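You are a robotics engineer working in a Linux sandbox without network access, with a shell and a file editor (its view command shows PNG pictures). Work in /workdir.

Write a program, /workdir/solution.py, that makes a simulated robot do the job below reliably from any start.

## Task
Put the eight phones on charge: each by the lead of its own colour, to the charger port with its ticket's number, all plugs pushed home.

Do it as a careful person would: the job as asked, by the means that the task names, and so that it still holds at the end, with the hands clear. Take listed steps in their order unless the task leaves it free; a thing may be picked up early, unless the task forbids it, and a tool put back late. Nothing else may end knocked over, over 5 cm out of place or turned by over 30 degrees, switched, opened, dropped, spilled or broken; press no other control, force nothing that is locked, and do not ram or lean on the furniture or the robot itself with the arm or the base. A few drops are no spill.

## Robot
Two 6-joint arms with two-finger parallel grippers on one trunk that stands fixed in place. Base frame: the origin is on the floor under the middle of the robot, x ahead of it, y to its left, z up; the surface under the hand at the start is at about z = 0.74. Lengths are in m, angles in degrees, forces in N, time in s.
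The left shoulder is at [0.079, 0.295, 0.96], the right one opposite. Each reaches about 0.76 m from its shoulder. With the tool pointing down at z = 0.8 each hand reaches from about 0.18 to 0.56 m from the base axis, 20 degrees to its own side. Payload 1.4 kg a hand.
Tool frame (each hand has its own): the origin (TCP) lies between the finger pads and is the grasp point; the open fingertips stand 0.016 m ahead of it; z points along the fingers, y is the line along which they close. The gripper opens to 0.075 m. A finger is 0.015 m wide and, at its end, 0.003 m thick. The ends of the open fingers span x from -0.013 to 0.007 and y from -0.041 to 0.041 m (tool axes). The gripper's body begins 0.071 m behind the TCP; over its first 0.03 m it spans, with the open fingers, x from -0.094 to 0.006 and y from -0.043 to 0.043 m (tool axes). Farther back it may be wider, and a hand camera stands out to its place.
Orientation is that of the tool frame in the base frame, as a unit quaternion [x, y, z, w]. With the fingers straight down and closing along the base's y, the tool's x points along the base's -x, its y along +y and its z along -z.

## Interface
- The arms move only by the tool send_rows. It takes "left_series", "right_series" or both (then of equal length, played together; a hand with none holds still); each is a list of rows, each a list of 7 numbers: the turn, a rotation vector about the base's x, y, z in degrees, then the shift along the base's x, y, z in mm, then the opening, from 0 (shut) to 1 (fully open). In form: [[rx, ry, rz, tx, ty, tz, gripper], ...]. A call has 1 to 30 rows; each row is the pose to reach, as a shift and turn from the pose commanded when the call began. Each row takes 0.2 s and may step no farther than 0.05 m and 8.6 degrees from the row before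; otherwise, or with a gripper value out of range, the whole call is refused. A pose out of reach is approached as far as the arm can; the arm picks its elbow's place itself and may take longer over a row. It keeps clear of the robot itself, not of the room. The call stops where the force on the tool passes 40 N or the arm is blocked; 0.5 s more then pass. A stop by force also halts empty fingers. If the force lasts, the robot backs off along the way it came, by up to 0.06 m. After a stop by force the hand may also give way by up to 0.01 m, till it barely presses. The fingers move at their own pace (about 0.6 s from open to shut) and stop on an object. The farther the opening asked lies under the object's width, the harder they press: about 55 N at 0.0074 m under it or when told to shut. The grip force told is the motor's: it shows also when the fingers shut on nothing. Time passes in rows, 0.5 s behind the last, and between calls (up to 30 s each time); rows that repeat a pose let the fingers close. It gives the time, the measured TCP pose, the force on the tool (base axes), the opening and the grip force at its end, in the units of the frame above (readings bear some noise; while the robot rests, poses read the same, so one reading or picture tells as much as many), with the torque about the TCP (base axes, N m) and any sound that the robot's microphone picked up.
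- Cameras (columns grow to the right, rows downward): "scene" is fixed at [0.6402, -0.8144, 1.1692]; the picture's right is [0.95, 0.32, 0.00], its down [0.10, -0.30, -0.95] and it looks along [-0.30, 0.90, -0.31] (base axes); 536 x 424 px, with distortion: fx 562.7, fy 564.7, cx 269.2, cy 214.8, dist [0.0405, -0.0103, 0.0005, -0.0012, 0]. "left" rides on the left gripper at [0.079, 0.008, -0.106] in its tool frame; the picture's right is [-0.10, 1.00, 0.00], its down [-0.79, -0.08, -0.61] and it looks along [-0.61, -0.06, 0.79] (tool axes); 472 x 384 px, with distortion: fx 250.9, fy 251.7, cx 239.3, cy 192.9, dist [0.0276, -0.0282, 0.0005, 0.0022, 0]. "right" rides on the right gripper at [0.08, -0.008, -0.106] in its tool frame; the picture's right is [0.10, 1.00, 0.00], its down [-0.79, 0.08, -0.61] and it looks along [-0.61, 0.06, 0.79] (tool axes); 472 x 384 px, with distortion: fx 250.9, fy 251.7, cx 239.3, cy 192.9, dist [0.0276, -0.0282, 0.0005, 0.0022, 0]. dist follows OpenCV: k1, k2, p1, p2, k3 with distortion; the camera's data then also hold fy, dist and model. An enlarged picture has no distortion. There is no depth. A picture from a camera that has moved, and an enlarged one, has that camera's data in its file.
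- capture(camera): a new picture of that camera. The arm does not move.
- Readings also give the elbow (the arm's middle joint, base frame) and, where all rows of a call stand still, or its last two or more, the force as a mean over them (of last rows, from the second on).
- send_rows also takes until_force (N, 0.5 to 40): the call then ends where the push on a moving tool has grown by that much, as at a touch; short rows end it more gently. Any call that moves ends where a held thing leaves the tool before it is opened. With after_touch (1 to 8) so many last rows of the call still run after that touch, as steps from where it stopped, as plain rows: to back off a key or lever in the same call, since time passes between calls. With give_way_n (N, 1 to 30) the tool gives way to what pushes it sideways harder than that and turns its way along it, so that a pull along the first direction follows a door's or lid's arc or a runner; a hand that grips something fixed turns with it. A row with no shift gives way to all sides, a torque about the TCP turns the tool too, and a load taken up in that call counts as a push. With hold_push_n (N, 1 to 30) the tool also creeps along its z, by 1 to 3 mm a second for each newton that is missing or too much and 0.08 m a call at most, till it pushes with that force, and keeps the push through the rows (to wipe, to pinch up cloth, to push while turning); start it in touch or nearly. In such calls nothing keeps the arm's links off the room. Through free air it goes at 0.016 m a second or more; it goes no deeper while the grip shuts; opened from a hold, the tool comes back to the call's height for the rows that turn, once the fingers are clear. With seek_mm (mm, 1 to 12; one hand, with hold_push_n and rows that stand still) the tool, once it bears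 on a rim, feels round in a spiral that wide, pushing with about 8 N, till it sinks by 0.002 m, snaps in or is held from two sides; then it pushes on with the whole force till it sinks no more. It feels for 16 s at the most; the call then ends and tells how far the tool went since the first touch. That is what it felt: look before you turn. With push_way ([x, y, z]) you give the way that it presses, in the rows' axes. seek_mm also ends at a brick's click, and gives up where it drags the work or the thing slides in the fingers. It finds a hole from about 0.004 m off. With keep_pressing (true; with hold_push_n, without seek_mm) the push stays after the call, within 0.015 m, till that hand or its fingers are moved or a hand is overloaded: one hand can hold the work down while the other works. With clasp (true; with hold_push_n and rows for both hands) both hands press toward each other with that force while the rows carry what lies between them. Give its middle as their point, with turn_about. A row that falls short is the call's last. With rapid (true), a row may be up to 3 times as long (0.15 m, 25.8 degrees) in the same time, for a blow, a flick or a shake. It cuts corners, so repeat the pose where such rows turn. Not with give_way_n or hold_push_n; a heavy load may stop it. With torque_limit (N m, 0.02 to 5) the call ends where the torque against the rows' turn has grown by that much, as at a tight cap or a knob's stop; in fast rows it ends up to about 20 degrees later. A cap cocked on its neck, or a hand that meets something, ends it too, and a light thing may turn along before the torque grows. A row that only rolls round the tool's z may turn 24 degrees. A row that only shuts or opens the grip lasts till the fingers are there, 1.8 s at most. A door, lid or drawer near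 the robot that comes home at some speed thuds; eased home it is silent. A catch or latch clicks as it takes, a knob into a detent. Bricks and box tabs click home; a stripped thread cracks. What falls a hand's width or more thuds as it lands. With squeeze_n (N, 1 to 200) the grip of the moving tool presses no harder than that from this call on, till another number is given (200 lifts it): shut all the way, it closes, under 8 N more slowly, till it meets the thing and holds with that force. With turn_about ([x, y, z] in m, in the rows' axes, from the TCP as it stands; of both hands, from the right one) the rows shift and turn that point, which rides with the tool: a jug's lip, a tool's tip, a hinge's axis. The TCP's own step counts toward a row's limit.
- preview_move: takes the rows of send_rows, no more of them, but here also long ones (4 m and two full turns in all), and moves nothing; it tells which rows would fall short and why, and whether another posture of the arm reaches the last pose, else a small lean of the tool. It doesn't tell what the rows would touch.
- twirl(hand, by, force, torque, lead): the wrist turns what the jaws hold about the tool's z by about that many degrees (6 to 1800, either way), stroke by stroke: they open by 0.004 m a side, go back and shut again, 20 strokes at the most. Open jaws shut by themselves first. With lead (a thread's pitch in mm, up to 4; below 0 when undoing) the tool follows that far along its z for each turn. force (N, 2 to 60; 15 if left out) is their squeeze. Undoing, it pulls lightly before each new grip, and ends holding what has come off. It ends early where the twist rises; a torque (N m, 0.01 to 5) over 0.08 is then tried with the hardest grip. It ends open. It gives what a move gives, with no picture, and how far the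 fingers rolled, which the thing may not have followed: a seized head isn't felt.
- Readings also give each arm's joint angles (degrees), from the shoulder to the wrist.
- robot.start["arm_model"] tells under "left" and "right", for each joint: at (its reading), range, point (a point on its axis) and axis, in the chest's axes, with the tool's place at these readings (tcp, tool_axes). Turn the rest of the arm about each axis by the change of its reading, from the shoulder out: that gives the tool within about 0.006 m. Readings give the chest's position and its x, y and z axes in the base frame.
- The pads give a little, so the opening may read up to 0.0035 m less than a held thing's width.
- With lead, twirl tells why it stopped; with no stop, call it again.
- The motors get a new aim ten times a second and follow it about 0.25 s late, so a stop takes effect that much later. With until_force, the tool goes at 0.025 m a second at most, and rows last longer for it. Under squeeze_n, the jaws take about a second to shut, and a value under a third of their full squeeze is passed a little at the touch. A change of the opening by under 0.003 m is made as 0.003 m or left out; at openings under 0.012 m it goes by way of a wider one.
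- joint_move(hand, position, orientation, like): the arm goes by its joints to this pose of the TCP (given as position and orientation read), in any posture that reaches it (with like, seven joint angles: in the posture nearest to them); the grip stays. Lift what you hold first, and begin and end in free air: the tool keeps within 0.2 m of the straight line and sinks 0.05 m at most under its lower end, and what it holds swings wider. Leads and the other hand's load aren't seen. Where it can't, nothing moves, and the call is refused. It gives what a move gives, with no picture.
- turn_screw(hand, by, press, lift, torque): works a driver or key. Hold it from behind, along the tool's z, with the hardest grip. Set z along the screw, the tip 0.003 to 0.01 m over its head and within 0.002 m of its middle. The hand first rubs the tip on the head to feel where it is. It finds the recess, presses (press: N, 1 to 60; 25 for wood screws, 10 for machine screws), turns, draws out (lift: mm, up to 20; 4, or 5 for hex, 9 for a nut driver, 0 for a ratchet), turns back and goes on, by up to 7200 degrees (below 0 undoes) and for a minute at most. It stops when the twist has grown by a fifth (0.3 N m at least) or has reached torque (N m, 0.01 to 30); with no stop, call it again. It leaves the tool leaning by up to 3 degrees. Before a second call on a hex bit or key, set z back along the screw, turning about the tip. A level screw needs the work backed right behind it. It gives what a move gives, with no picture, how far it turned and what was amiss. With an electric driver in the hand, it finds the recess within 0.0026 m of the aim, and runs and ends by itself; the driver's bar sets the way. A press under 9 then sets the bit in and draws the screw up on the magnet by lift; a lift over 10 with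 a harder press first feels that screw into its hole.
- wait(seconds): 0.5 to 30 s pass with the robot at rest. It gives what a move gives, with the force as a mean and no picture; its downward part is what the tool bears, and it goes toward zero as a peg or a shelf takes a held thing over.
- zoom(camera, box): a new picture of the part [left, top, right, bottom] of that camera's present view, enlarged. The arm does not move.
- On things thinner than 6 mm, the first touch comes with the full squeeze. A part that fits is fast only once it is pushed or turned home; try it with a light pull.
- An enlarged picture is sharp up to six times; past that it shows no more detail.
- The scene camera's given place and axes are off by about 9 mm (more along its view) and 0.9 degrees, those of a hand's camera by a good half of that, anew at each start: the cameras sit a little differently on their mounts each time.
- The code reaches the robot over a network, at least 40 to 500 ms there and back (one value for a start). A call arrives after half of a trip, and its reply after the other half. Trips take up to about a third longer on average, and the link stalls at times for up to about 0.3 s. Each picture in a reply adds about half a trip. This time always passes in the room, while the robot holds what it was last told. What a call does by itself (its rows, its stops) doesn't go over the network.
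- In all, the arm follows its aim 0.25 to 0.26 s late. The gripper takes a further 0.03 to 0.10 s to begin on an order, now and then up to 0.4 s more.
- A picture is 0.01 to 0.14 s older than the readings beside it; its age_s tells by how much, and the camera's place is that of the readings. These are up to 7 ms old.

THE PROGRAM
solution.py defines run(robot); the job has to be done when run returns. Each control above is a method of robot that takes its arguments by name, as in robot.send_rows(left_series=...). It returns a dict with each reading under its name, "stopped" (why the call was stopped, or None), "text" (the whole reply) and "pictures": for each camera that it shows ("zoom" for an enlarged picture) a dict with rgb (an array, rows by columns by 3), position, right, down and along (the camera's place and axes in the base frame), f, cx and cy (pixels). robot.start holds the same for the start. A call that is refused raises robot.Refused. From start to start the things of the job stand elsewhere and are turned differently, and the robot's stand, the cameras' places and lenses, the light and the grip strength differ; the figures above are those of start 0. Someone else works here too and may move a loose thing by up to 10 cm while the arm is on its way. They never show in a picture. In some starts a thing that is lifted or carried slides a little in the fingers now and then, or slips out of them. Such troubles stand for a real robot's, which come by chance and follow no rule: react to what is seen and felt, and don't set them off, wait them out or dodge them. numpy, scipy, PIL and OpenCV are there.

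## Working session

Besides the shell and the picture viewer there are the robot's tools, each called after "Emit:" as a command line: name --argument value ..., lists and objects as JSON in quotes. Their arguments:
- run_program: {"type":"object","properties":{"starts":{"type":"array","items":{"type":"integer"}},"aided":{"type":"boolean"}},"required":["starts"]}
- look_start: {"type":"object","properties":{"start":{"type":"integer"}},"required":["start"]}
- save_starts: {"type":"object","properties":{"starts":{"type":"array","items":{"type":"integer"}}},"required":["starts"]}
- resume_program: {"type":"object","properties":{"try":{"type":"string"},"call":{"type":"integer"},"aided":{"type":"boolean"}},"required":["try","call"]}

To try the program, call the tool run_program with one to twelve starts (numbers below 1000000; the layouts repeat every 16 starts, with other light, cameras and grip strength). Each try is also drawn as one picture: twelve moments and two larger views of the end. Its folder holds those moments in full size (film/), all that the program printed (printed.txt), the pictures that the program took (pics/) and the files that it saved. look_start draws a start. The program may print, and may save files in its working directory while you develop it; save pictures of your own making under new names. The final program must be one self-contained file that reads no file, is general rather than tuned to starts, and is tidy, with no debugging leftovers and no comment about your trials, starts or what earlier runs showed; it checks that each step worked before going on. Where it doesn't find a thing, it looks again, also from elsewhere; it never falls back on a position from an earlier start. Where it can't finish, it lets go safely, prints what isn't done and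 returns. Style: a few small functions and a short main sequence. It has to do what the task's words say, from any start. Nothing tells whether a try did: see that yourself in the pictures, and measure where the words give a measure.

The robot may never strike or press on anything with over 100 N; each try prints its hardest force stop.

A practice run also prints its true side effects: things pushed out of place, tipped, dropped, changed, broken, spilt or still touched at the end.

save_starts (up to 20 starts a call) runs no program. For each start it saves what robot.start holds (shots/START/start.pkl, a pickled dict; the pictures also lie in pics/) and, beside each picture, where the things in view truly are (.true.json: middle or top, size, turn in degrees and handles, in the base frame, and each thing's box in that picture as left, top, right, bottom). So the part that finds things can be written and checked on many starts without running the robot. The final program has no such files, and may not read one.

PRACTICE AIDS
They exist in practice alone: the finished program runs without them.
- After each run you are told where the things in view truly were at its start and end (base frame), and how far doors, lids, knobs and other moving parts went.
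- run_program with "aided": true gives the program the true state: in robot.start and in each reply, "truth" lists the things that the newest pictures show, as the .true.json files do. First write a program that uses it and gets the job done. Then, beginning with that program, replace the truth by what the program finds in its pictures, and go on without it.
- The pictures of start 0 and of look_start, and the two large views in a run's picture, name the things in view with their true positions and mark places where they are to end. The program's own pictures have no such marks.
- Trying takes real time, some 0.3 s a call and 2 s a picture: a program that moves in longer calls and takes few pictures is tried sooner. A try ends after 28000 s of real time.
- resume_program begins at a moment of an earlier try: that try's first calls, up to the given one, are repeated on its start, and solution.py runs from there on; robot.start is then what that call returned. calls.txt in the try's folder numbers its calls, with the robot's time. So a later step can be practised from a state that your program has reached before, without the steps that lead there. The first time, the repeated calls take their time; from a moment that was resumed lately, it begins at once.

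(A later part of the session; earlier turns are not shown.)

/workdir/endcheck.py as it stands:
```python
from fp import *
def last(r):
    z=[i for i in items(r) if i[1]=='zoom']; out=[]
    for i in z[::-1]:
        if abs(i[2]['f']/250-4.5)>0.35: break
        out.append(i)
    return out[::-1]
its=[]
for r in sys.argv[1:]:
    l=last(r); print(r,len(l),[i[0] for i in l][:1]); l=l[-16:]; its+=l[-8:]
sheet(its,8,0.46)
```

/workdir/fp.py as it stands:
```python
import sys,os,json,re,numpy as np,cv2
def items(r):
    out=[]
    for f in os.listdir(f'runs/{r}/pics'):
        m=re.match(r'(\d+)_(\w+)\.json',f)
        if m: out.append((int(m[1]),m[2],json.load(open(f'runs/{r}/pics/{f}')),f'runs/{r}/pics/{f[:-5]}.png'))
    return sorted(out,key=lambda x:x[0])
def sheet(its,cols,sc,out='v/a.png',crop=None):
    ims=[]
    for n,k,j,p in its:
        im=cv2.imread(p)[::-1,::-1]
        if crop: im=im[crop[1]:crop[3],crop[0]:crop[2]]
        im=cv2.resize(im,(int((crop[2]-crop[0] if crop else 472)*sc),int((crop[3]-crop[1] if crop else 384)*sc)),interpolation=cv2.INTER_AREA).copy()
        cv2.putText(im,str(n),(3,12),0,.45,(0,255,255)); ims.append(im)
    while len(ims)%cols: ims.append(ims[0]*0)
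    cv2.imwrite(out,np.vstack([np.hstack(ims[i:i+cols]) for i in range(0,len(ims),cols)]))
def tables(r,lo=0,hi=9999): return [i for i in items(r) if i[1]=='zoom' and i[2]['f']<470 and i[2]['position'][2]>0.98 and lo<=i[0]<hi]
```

View /workdir/v/end_last8.png

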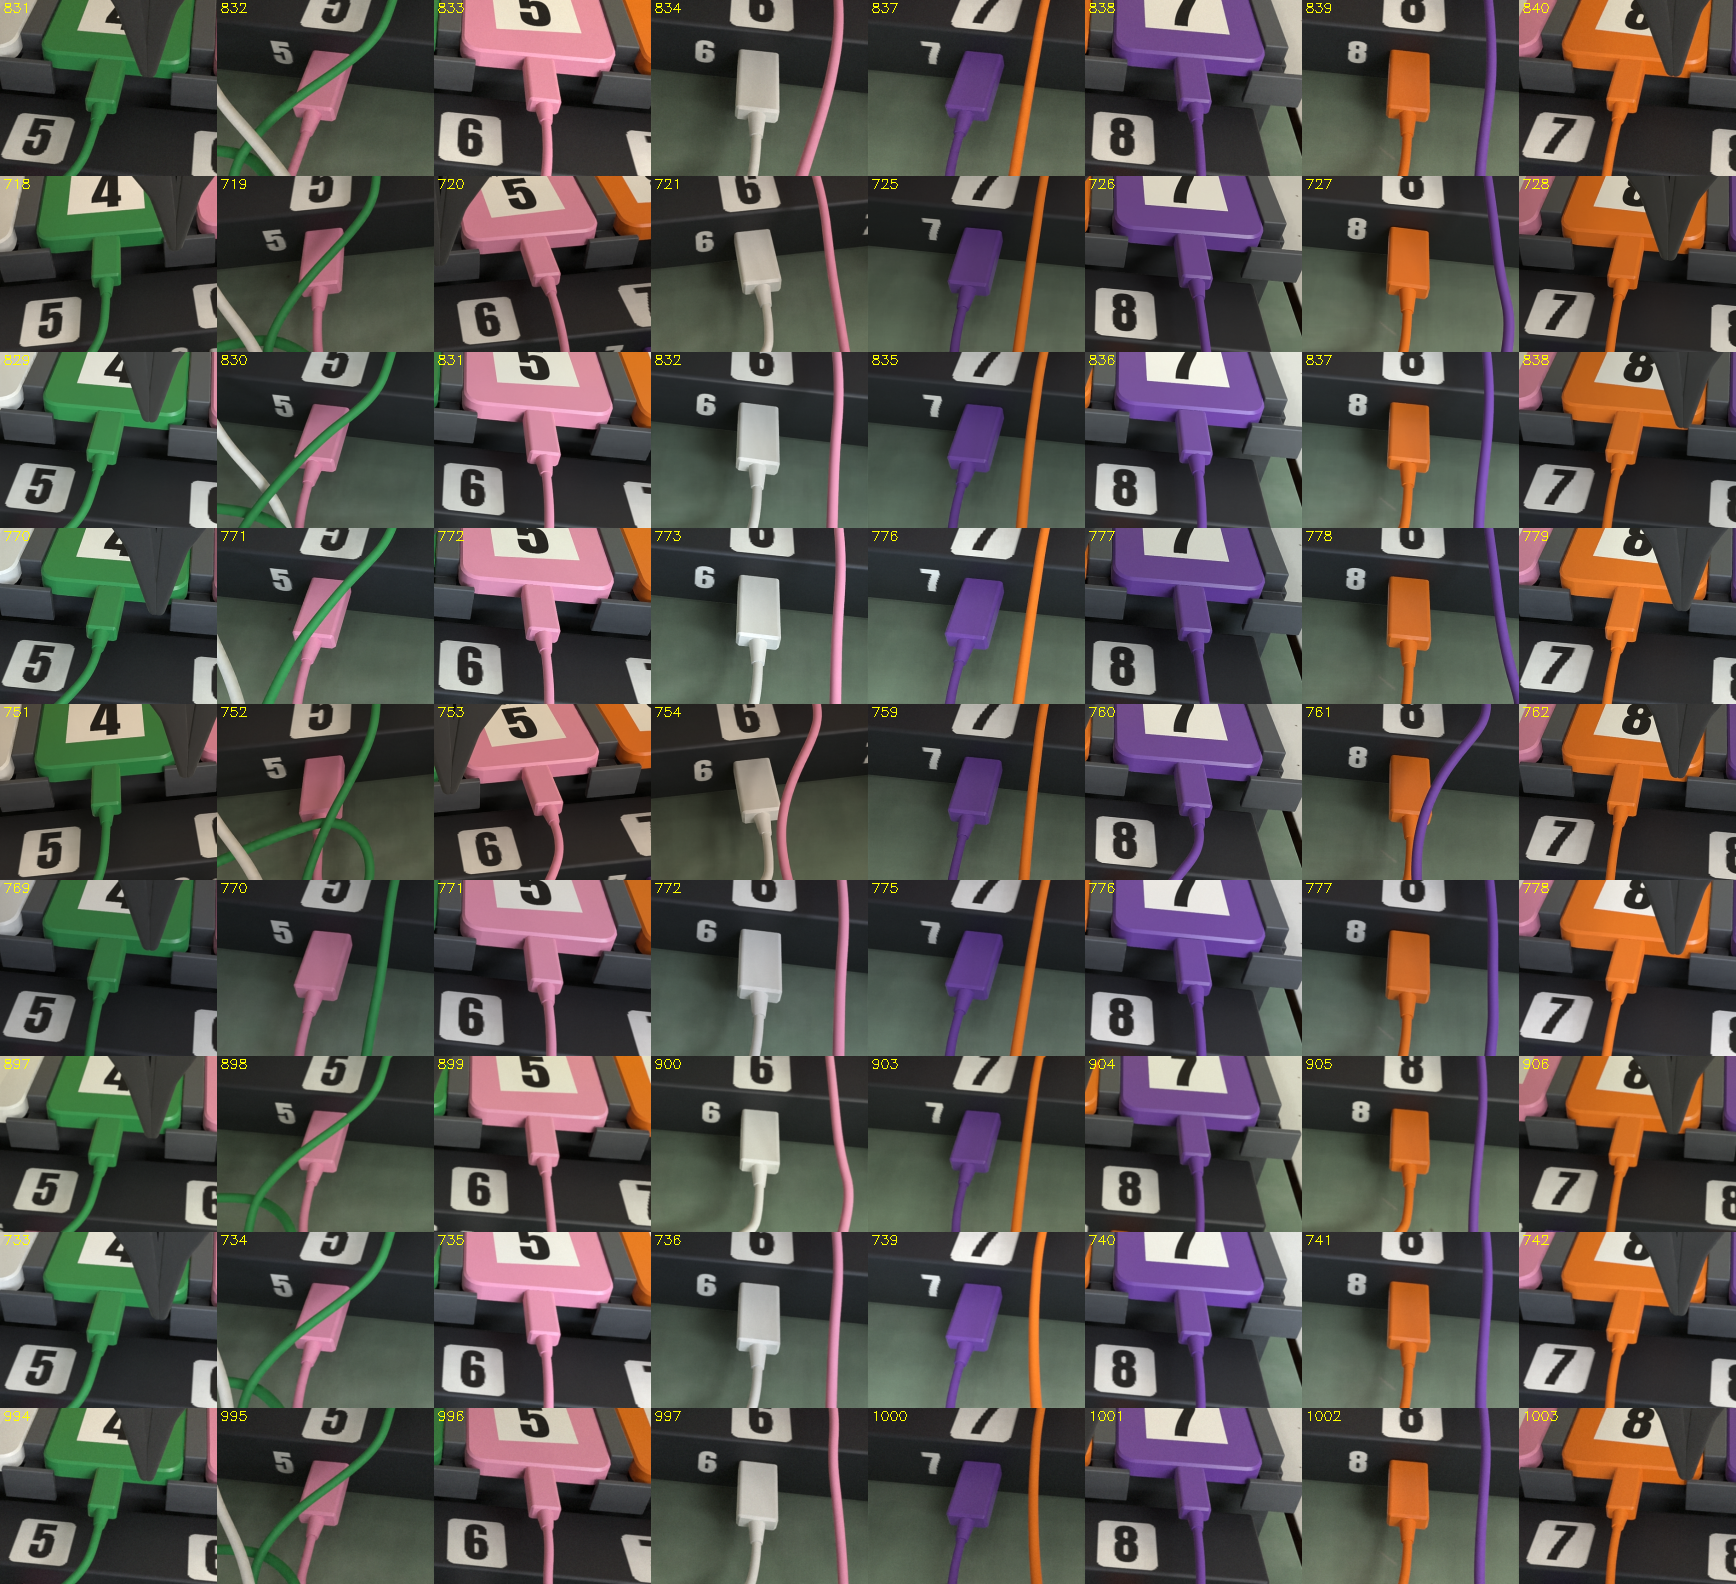

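```bash
cd /workdir && sed 's/its+=l\[-8:\]/its+=l[:8]/' endcheck.py > endcheck1.py && python3 endcheck1.py 040_start238 040_start224 040_start225 040_start226 040_start227 040_start228 040_start229 040_start230 040_start231 && cp v/a.png v/end_first8.png; python3 -c "
from fp import *
t=tables('040_start239'); print(len(t)); sheet(t[:40],8,0.46,'v/t239.png')"; grep -n -i -E "force|stop|thud|left the" runs/040_start239/calls.txt | grep -v until_force | head -20
```

```text
040_start238 16 [817]
040_start224 16 [706]
040_start225 16 [816]
040_start226 16 [756]
040_start227 16 [739]
040_start228 16 [756]
040_start229 16 [884]
040_start230 36 [681]
040_start231 16 [981]
160
```

View /workdir/v/end_first8.png

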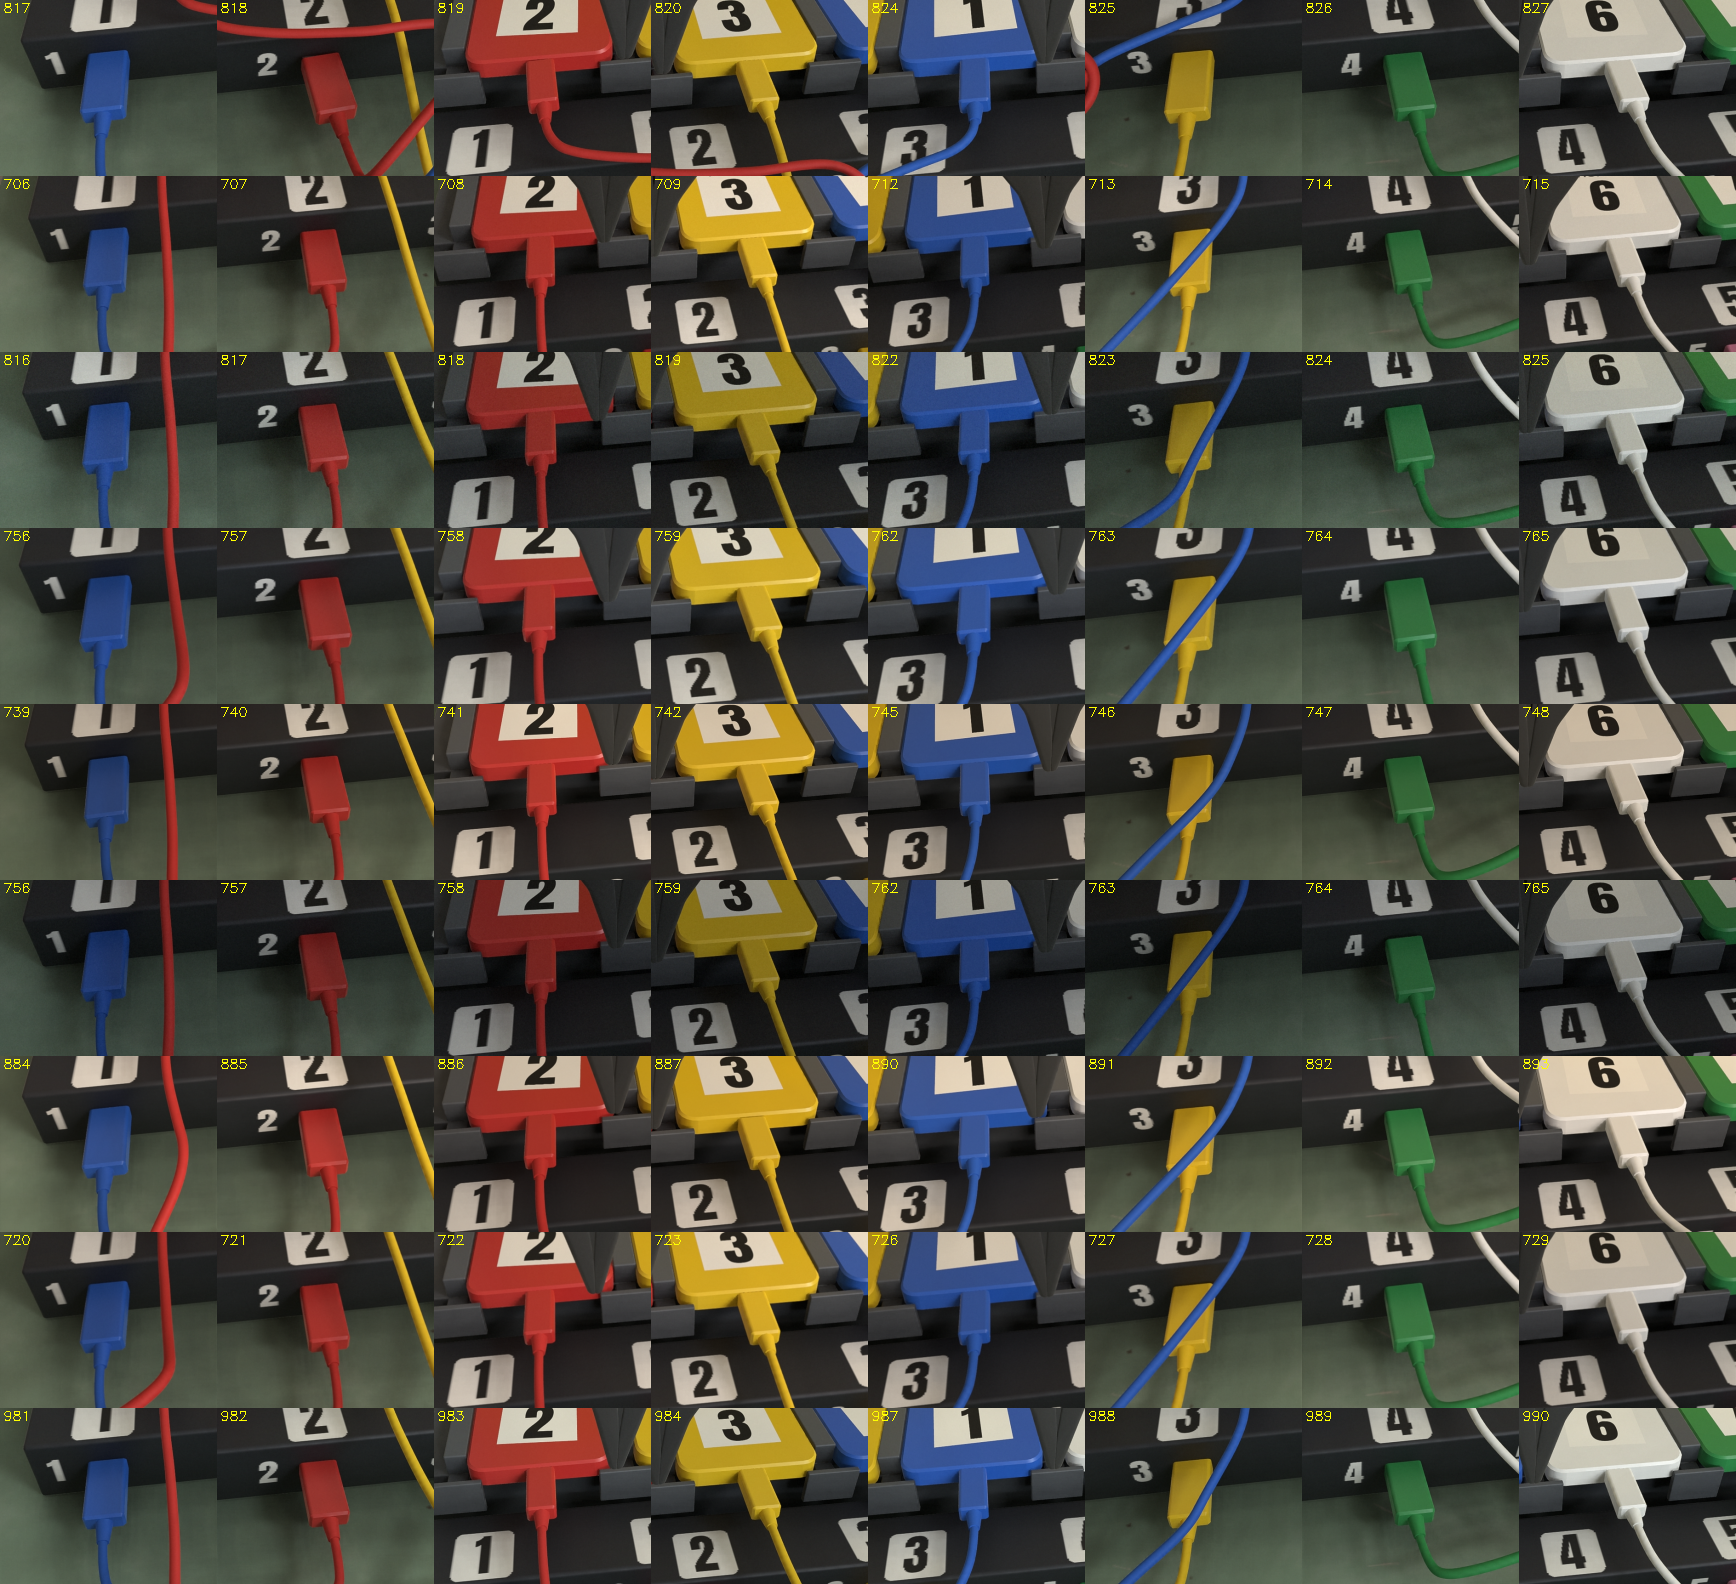

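View /workdir/v/t239.png

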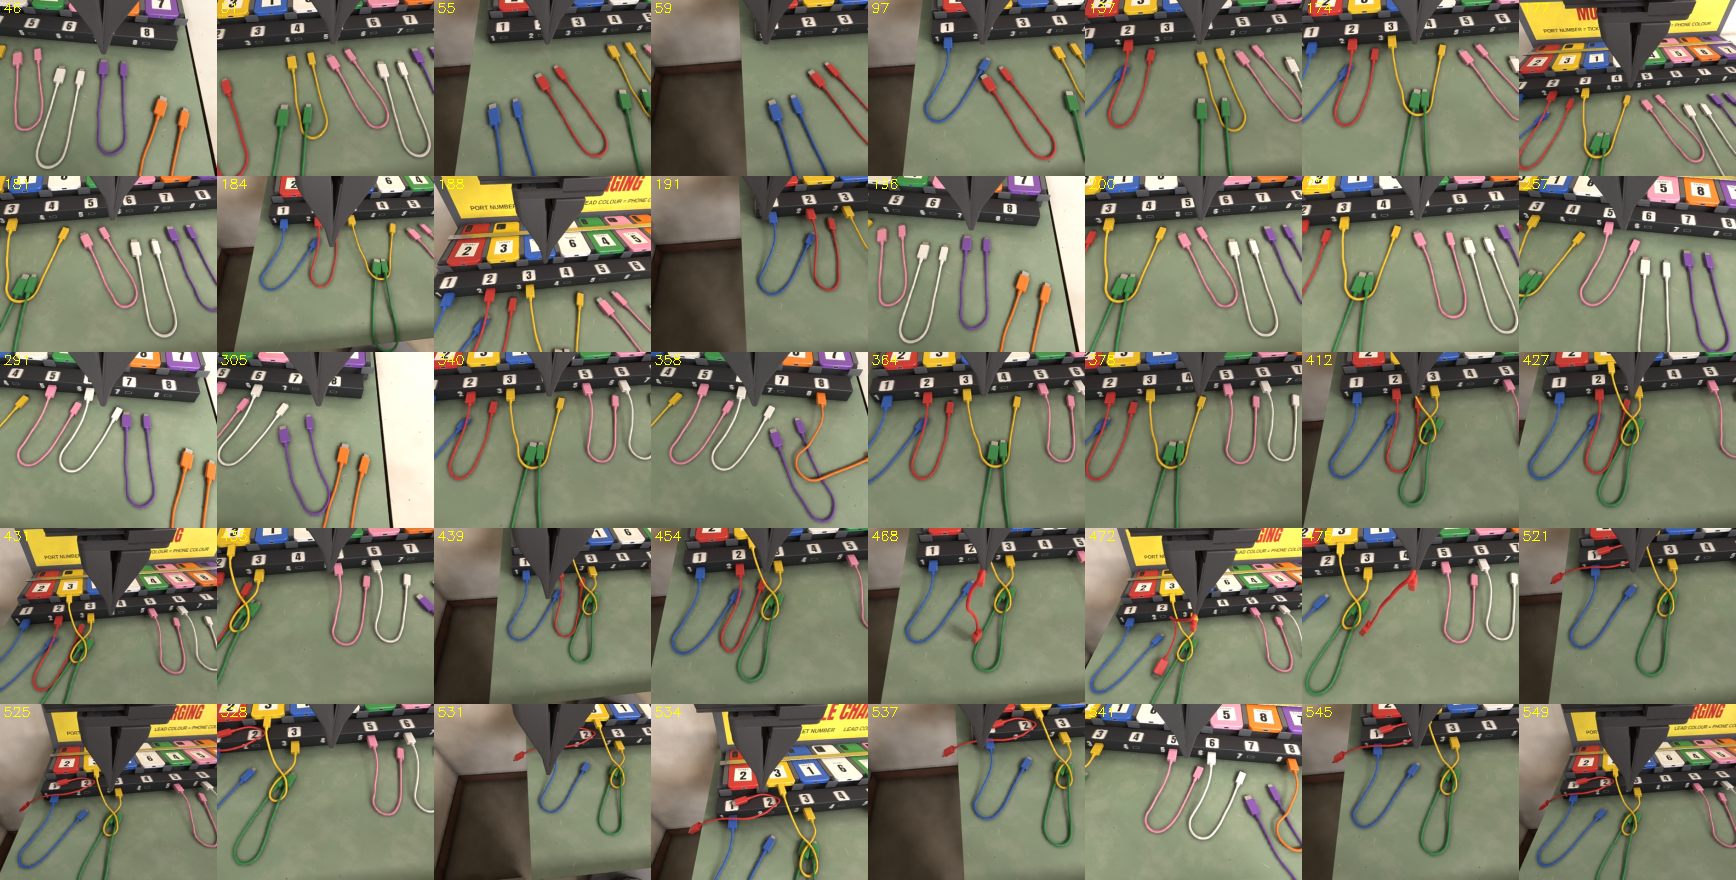

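```bash
cd /workdir && sed -n '450,524p' runs/040_start239/calls.txt | cut -c1-170; python3 -c "
from fp import *
t=[i for i in items('040_start239') if 454<=i[0]<=521]; print([(i[0],i[1]) for i in t]); sheet(t[:24],6,0.62,'v/t239b.png')"
```

```text
450 601.5 s zoom
451 603.4 s send_rows
452 603.5 s capture
453 604.9 s send_rows
454 605.9 s send_rows
455 606.0 s capture
456 607.6 s send_rows
457 608.6 s send_rows
458 610.2 s send_rows
459 611.6 s send_rows
460 613.0 s send_rows
461 614.6 s send_rows
462 616.2 s send_rows
463 617.8 s send_rows
464 619.2 s send_rows
465 620.5 s send_rows
466 622.0 s send_rows
467 623.3 s send_rows
468 627.1 s send_rows
469 628.5 s send_rows
470 629.7 s send_rows
471 630.7 s send_rows
472 632.9 s send_rows
473 633.0 s capture
474 633.3 s zoom
475 637.0 s send_rows
476 637.0 s capture
477 637.4 s zoom
478 640.4 s send_rows
479 640.5 s capture
480 640.8 s zoom
481 644.8 s send_rows
482 644.9 s capture
483 645.2 s zoom
484 648.4 s send_rows
485 648.4 s capture
486 648.8 s zoom
487 652.3 s send_rows
488 652.4 s capture
489 652.7 s zoom
490 655.4 s send_rows
491 659.2 s send_rows
492 659.3 s capture
493 659.7 s zoom
494 665.0 s send_rows
495 667.0 s send_rows
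496 667.1 s capture
497 667.4 s zoom
498 671.1 s send_rows
499 671.2 s capture
500 671.5 s zoom
501 674.6 s send_rows
502 674.6 s capture
503 675.0 s zoom
504 679.0 s send_rows
505 679.1 s capture
506 679.4 s zoom
507 682.5 s send_rows
508 682.6 s capture
509 682.9 s zoom
510 686.7 s send_rows
511 686.8 s capture
512 687.1 s zoom
513 689.9 s send_rows
514 693.5 s send_rows
515 693.5 s capture
516 693.9 s zoom
517 699.1 s send_rows
518 701.1 s send_rows
519 701.2 s capture
520 701.5 s zoom
521 705.5 s send_rows
522 705.5 s capture
523 705.9 s zoom
524 709.1 s send_rows
[(454, 'zoom'), (455, 'zoom'), (459, 'left'), (467, 'left'), (468, 'zoom'), (471, 'left'), (472, 'zoom'), (474, 'left'), (475, 'zoom'), (476, 'zoom'), (478, 'left'), (479, 'zoom'), (480, 'zoom'), (481, 'zoom'), (483, 'left'), (484, 'zoom'), (487, 'right'), (488, 'zoom'), (489, 'zoom'), (491, 'right'), (492, 'zoom'), (495, 'left'), (496, 'zoom'), (499, 'left'), (502, 'left'), (520, 'left'), (521, 'zoom')]
```

View /workdir/v/t239b.png

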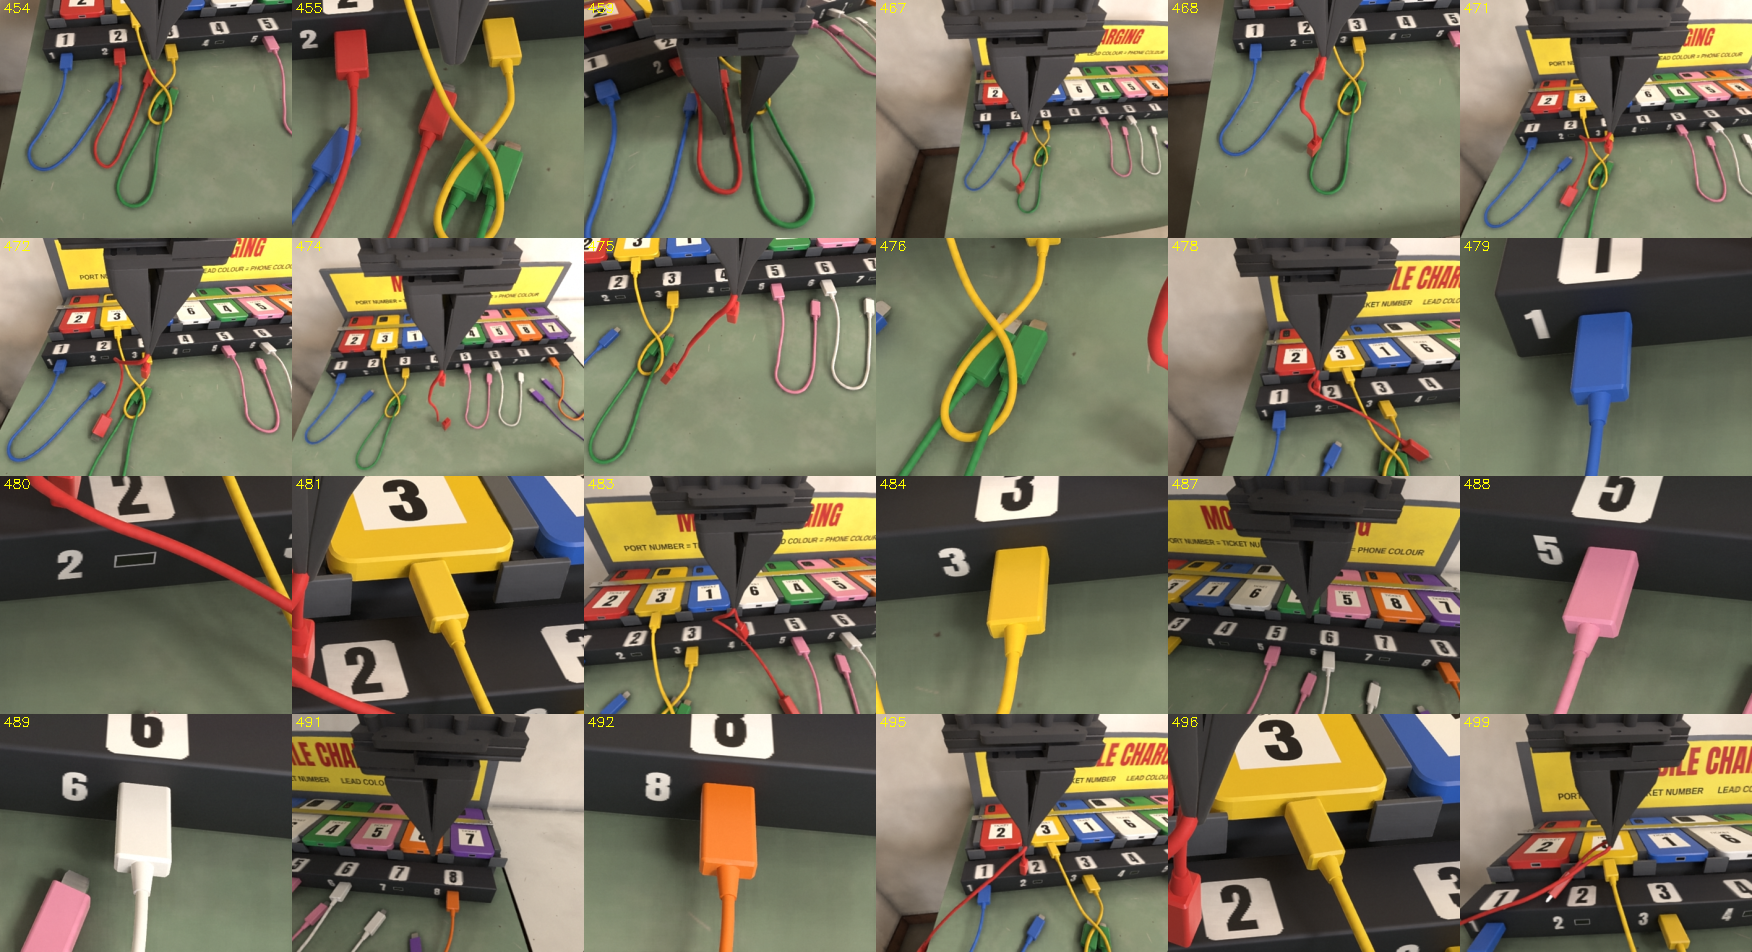

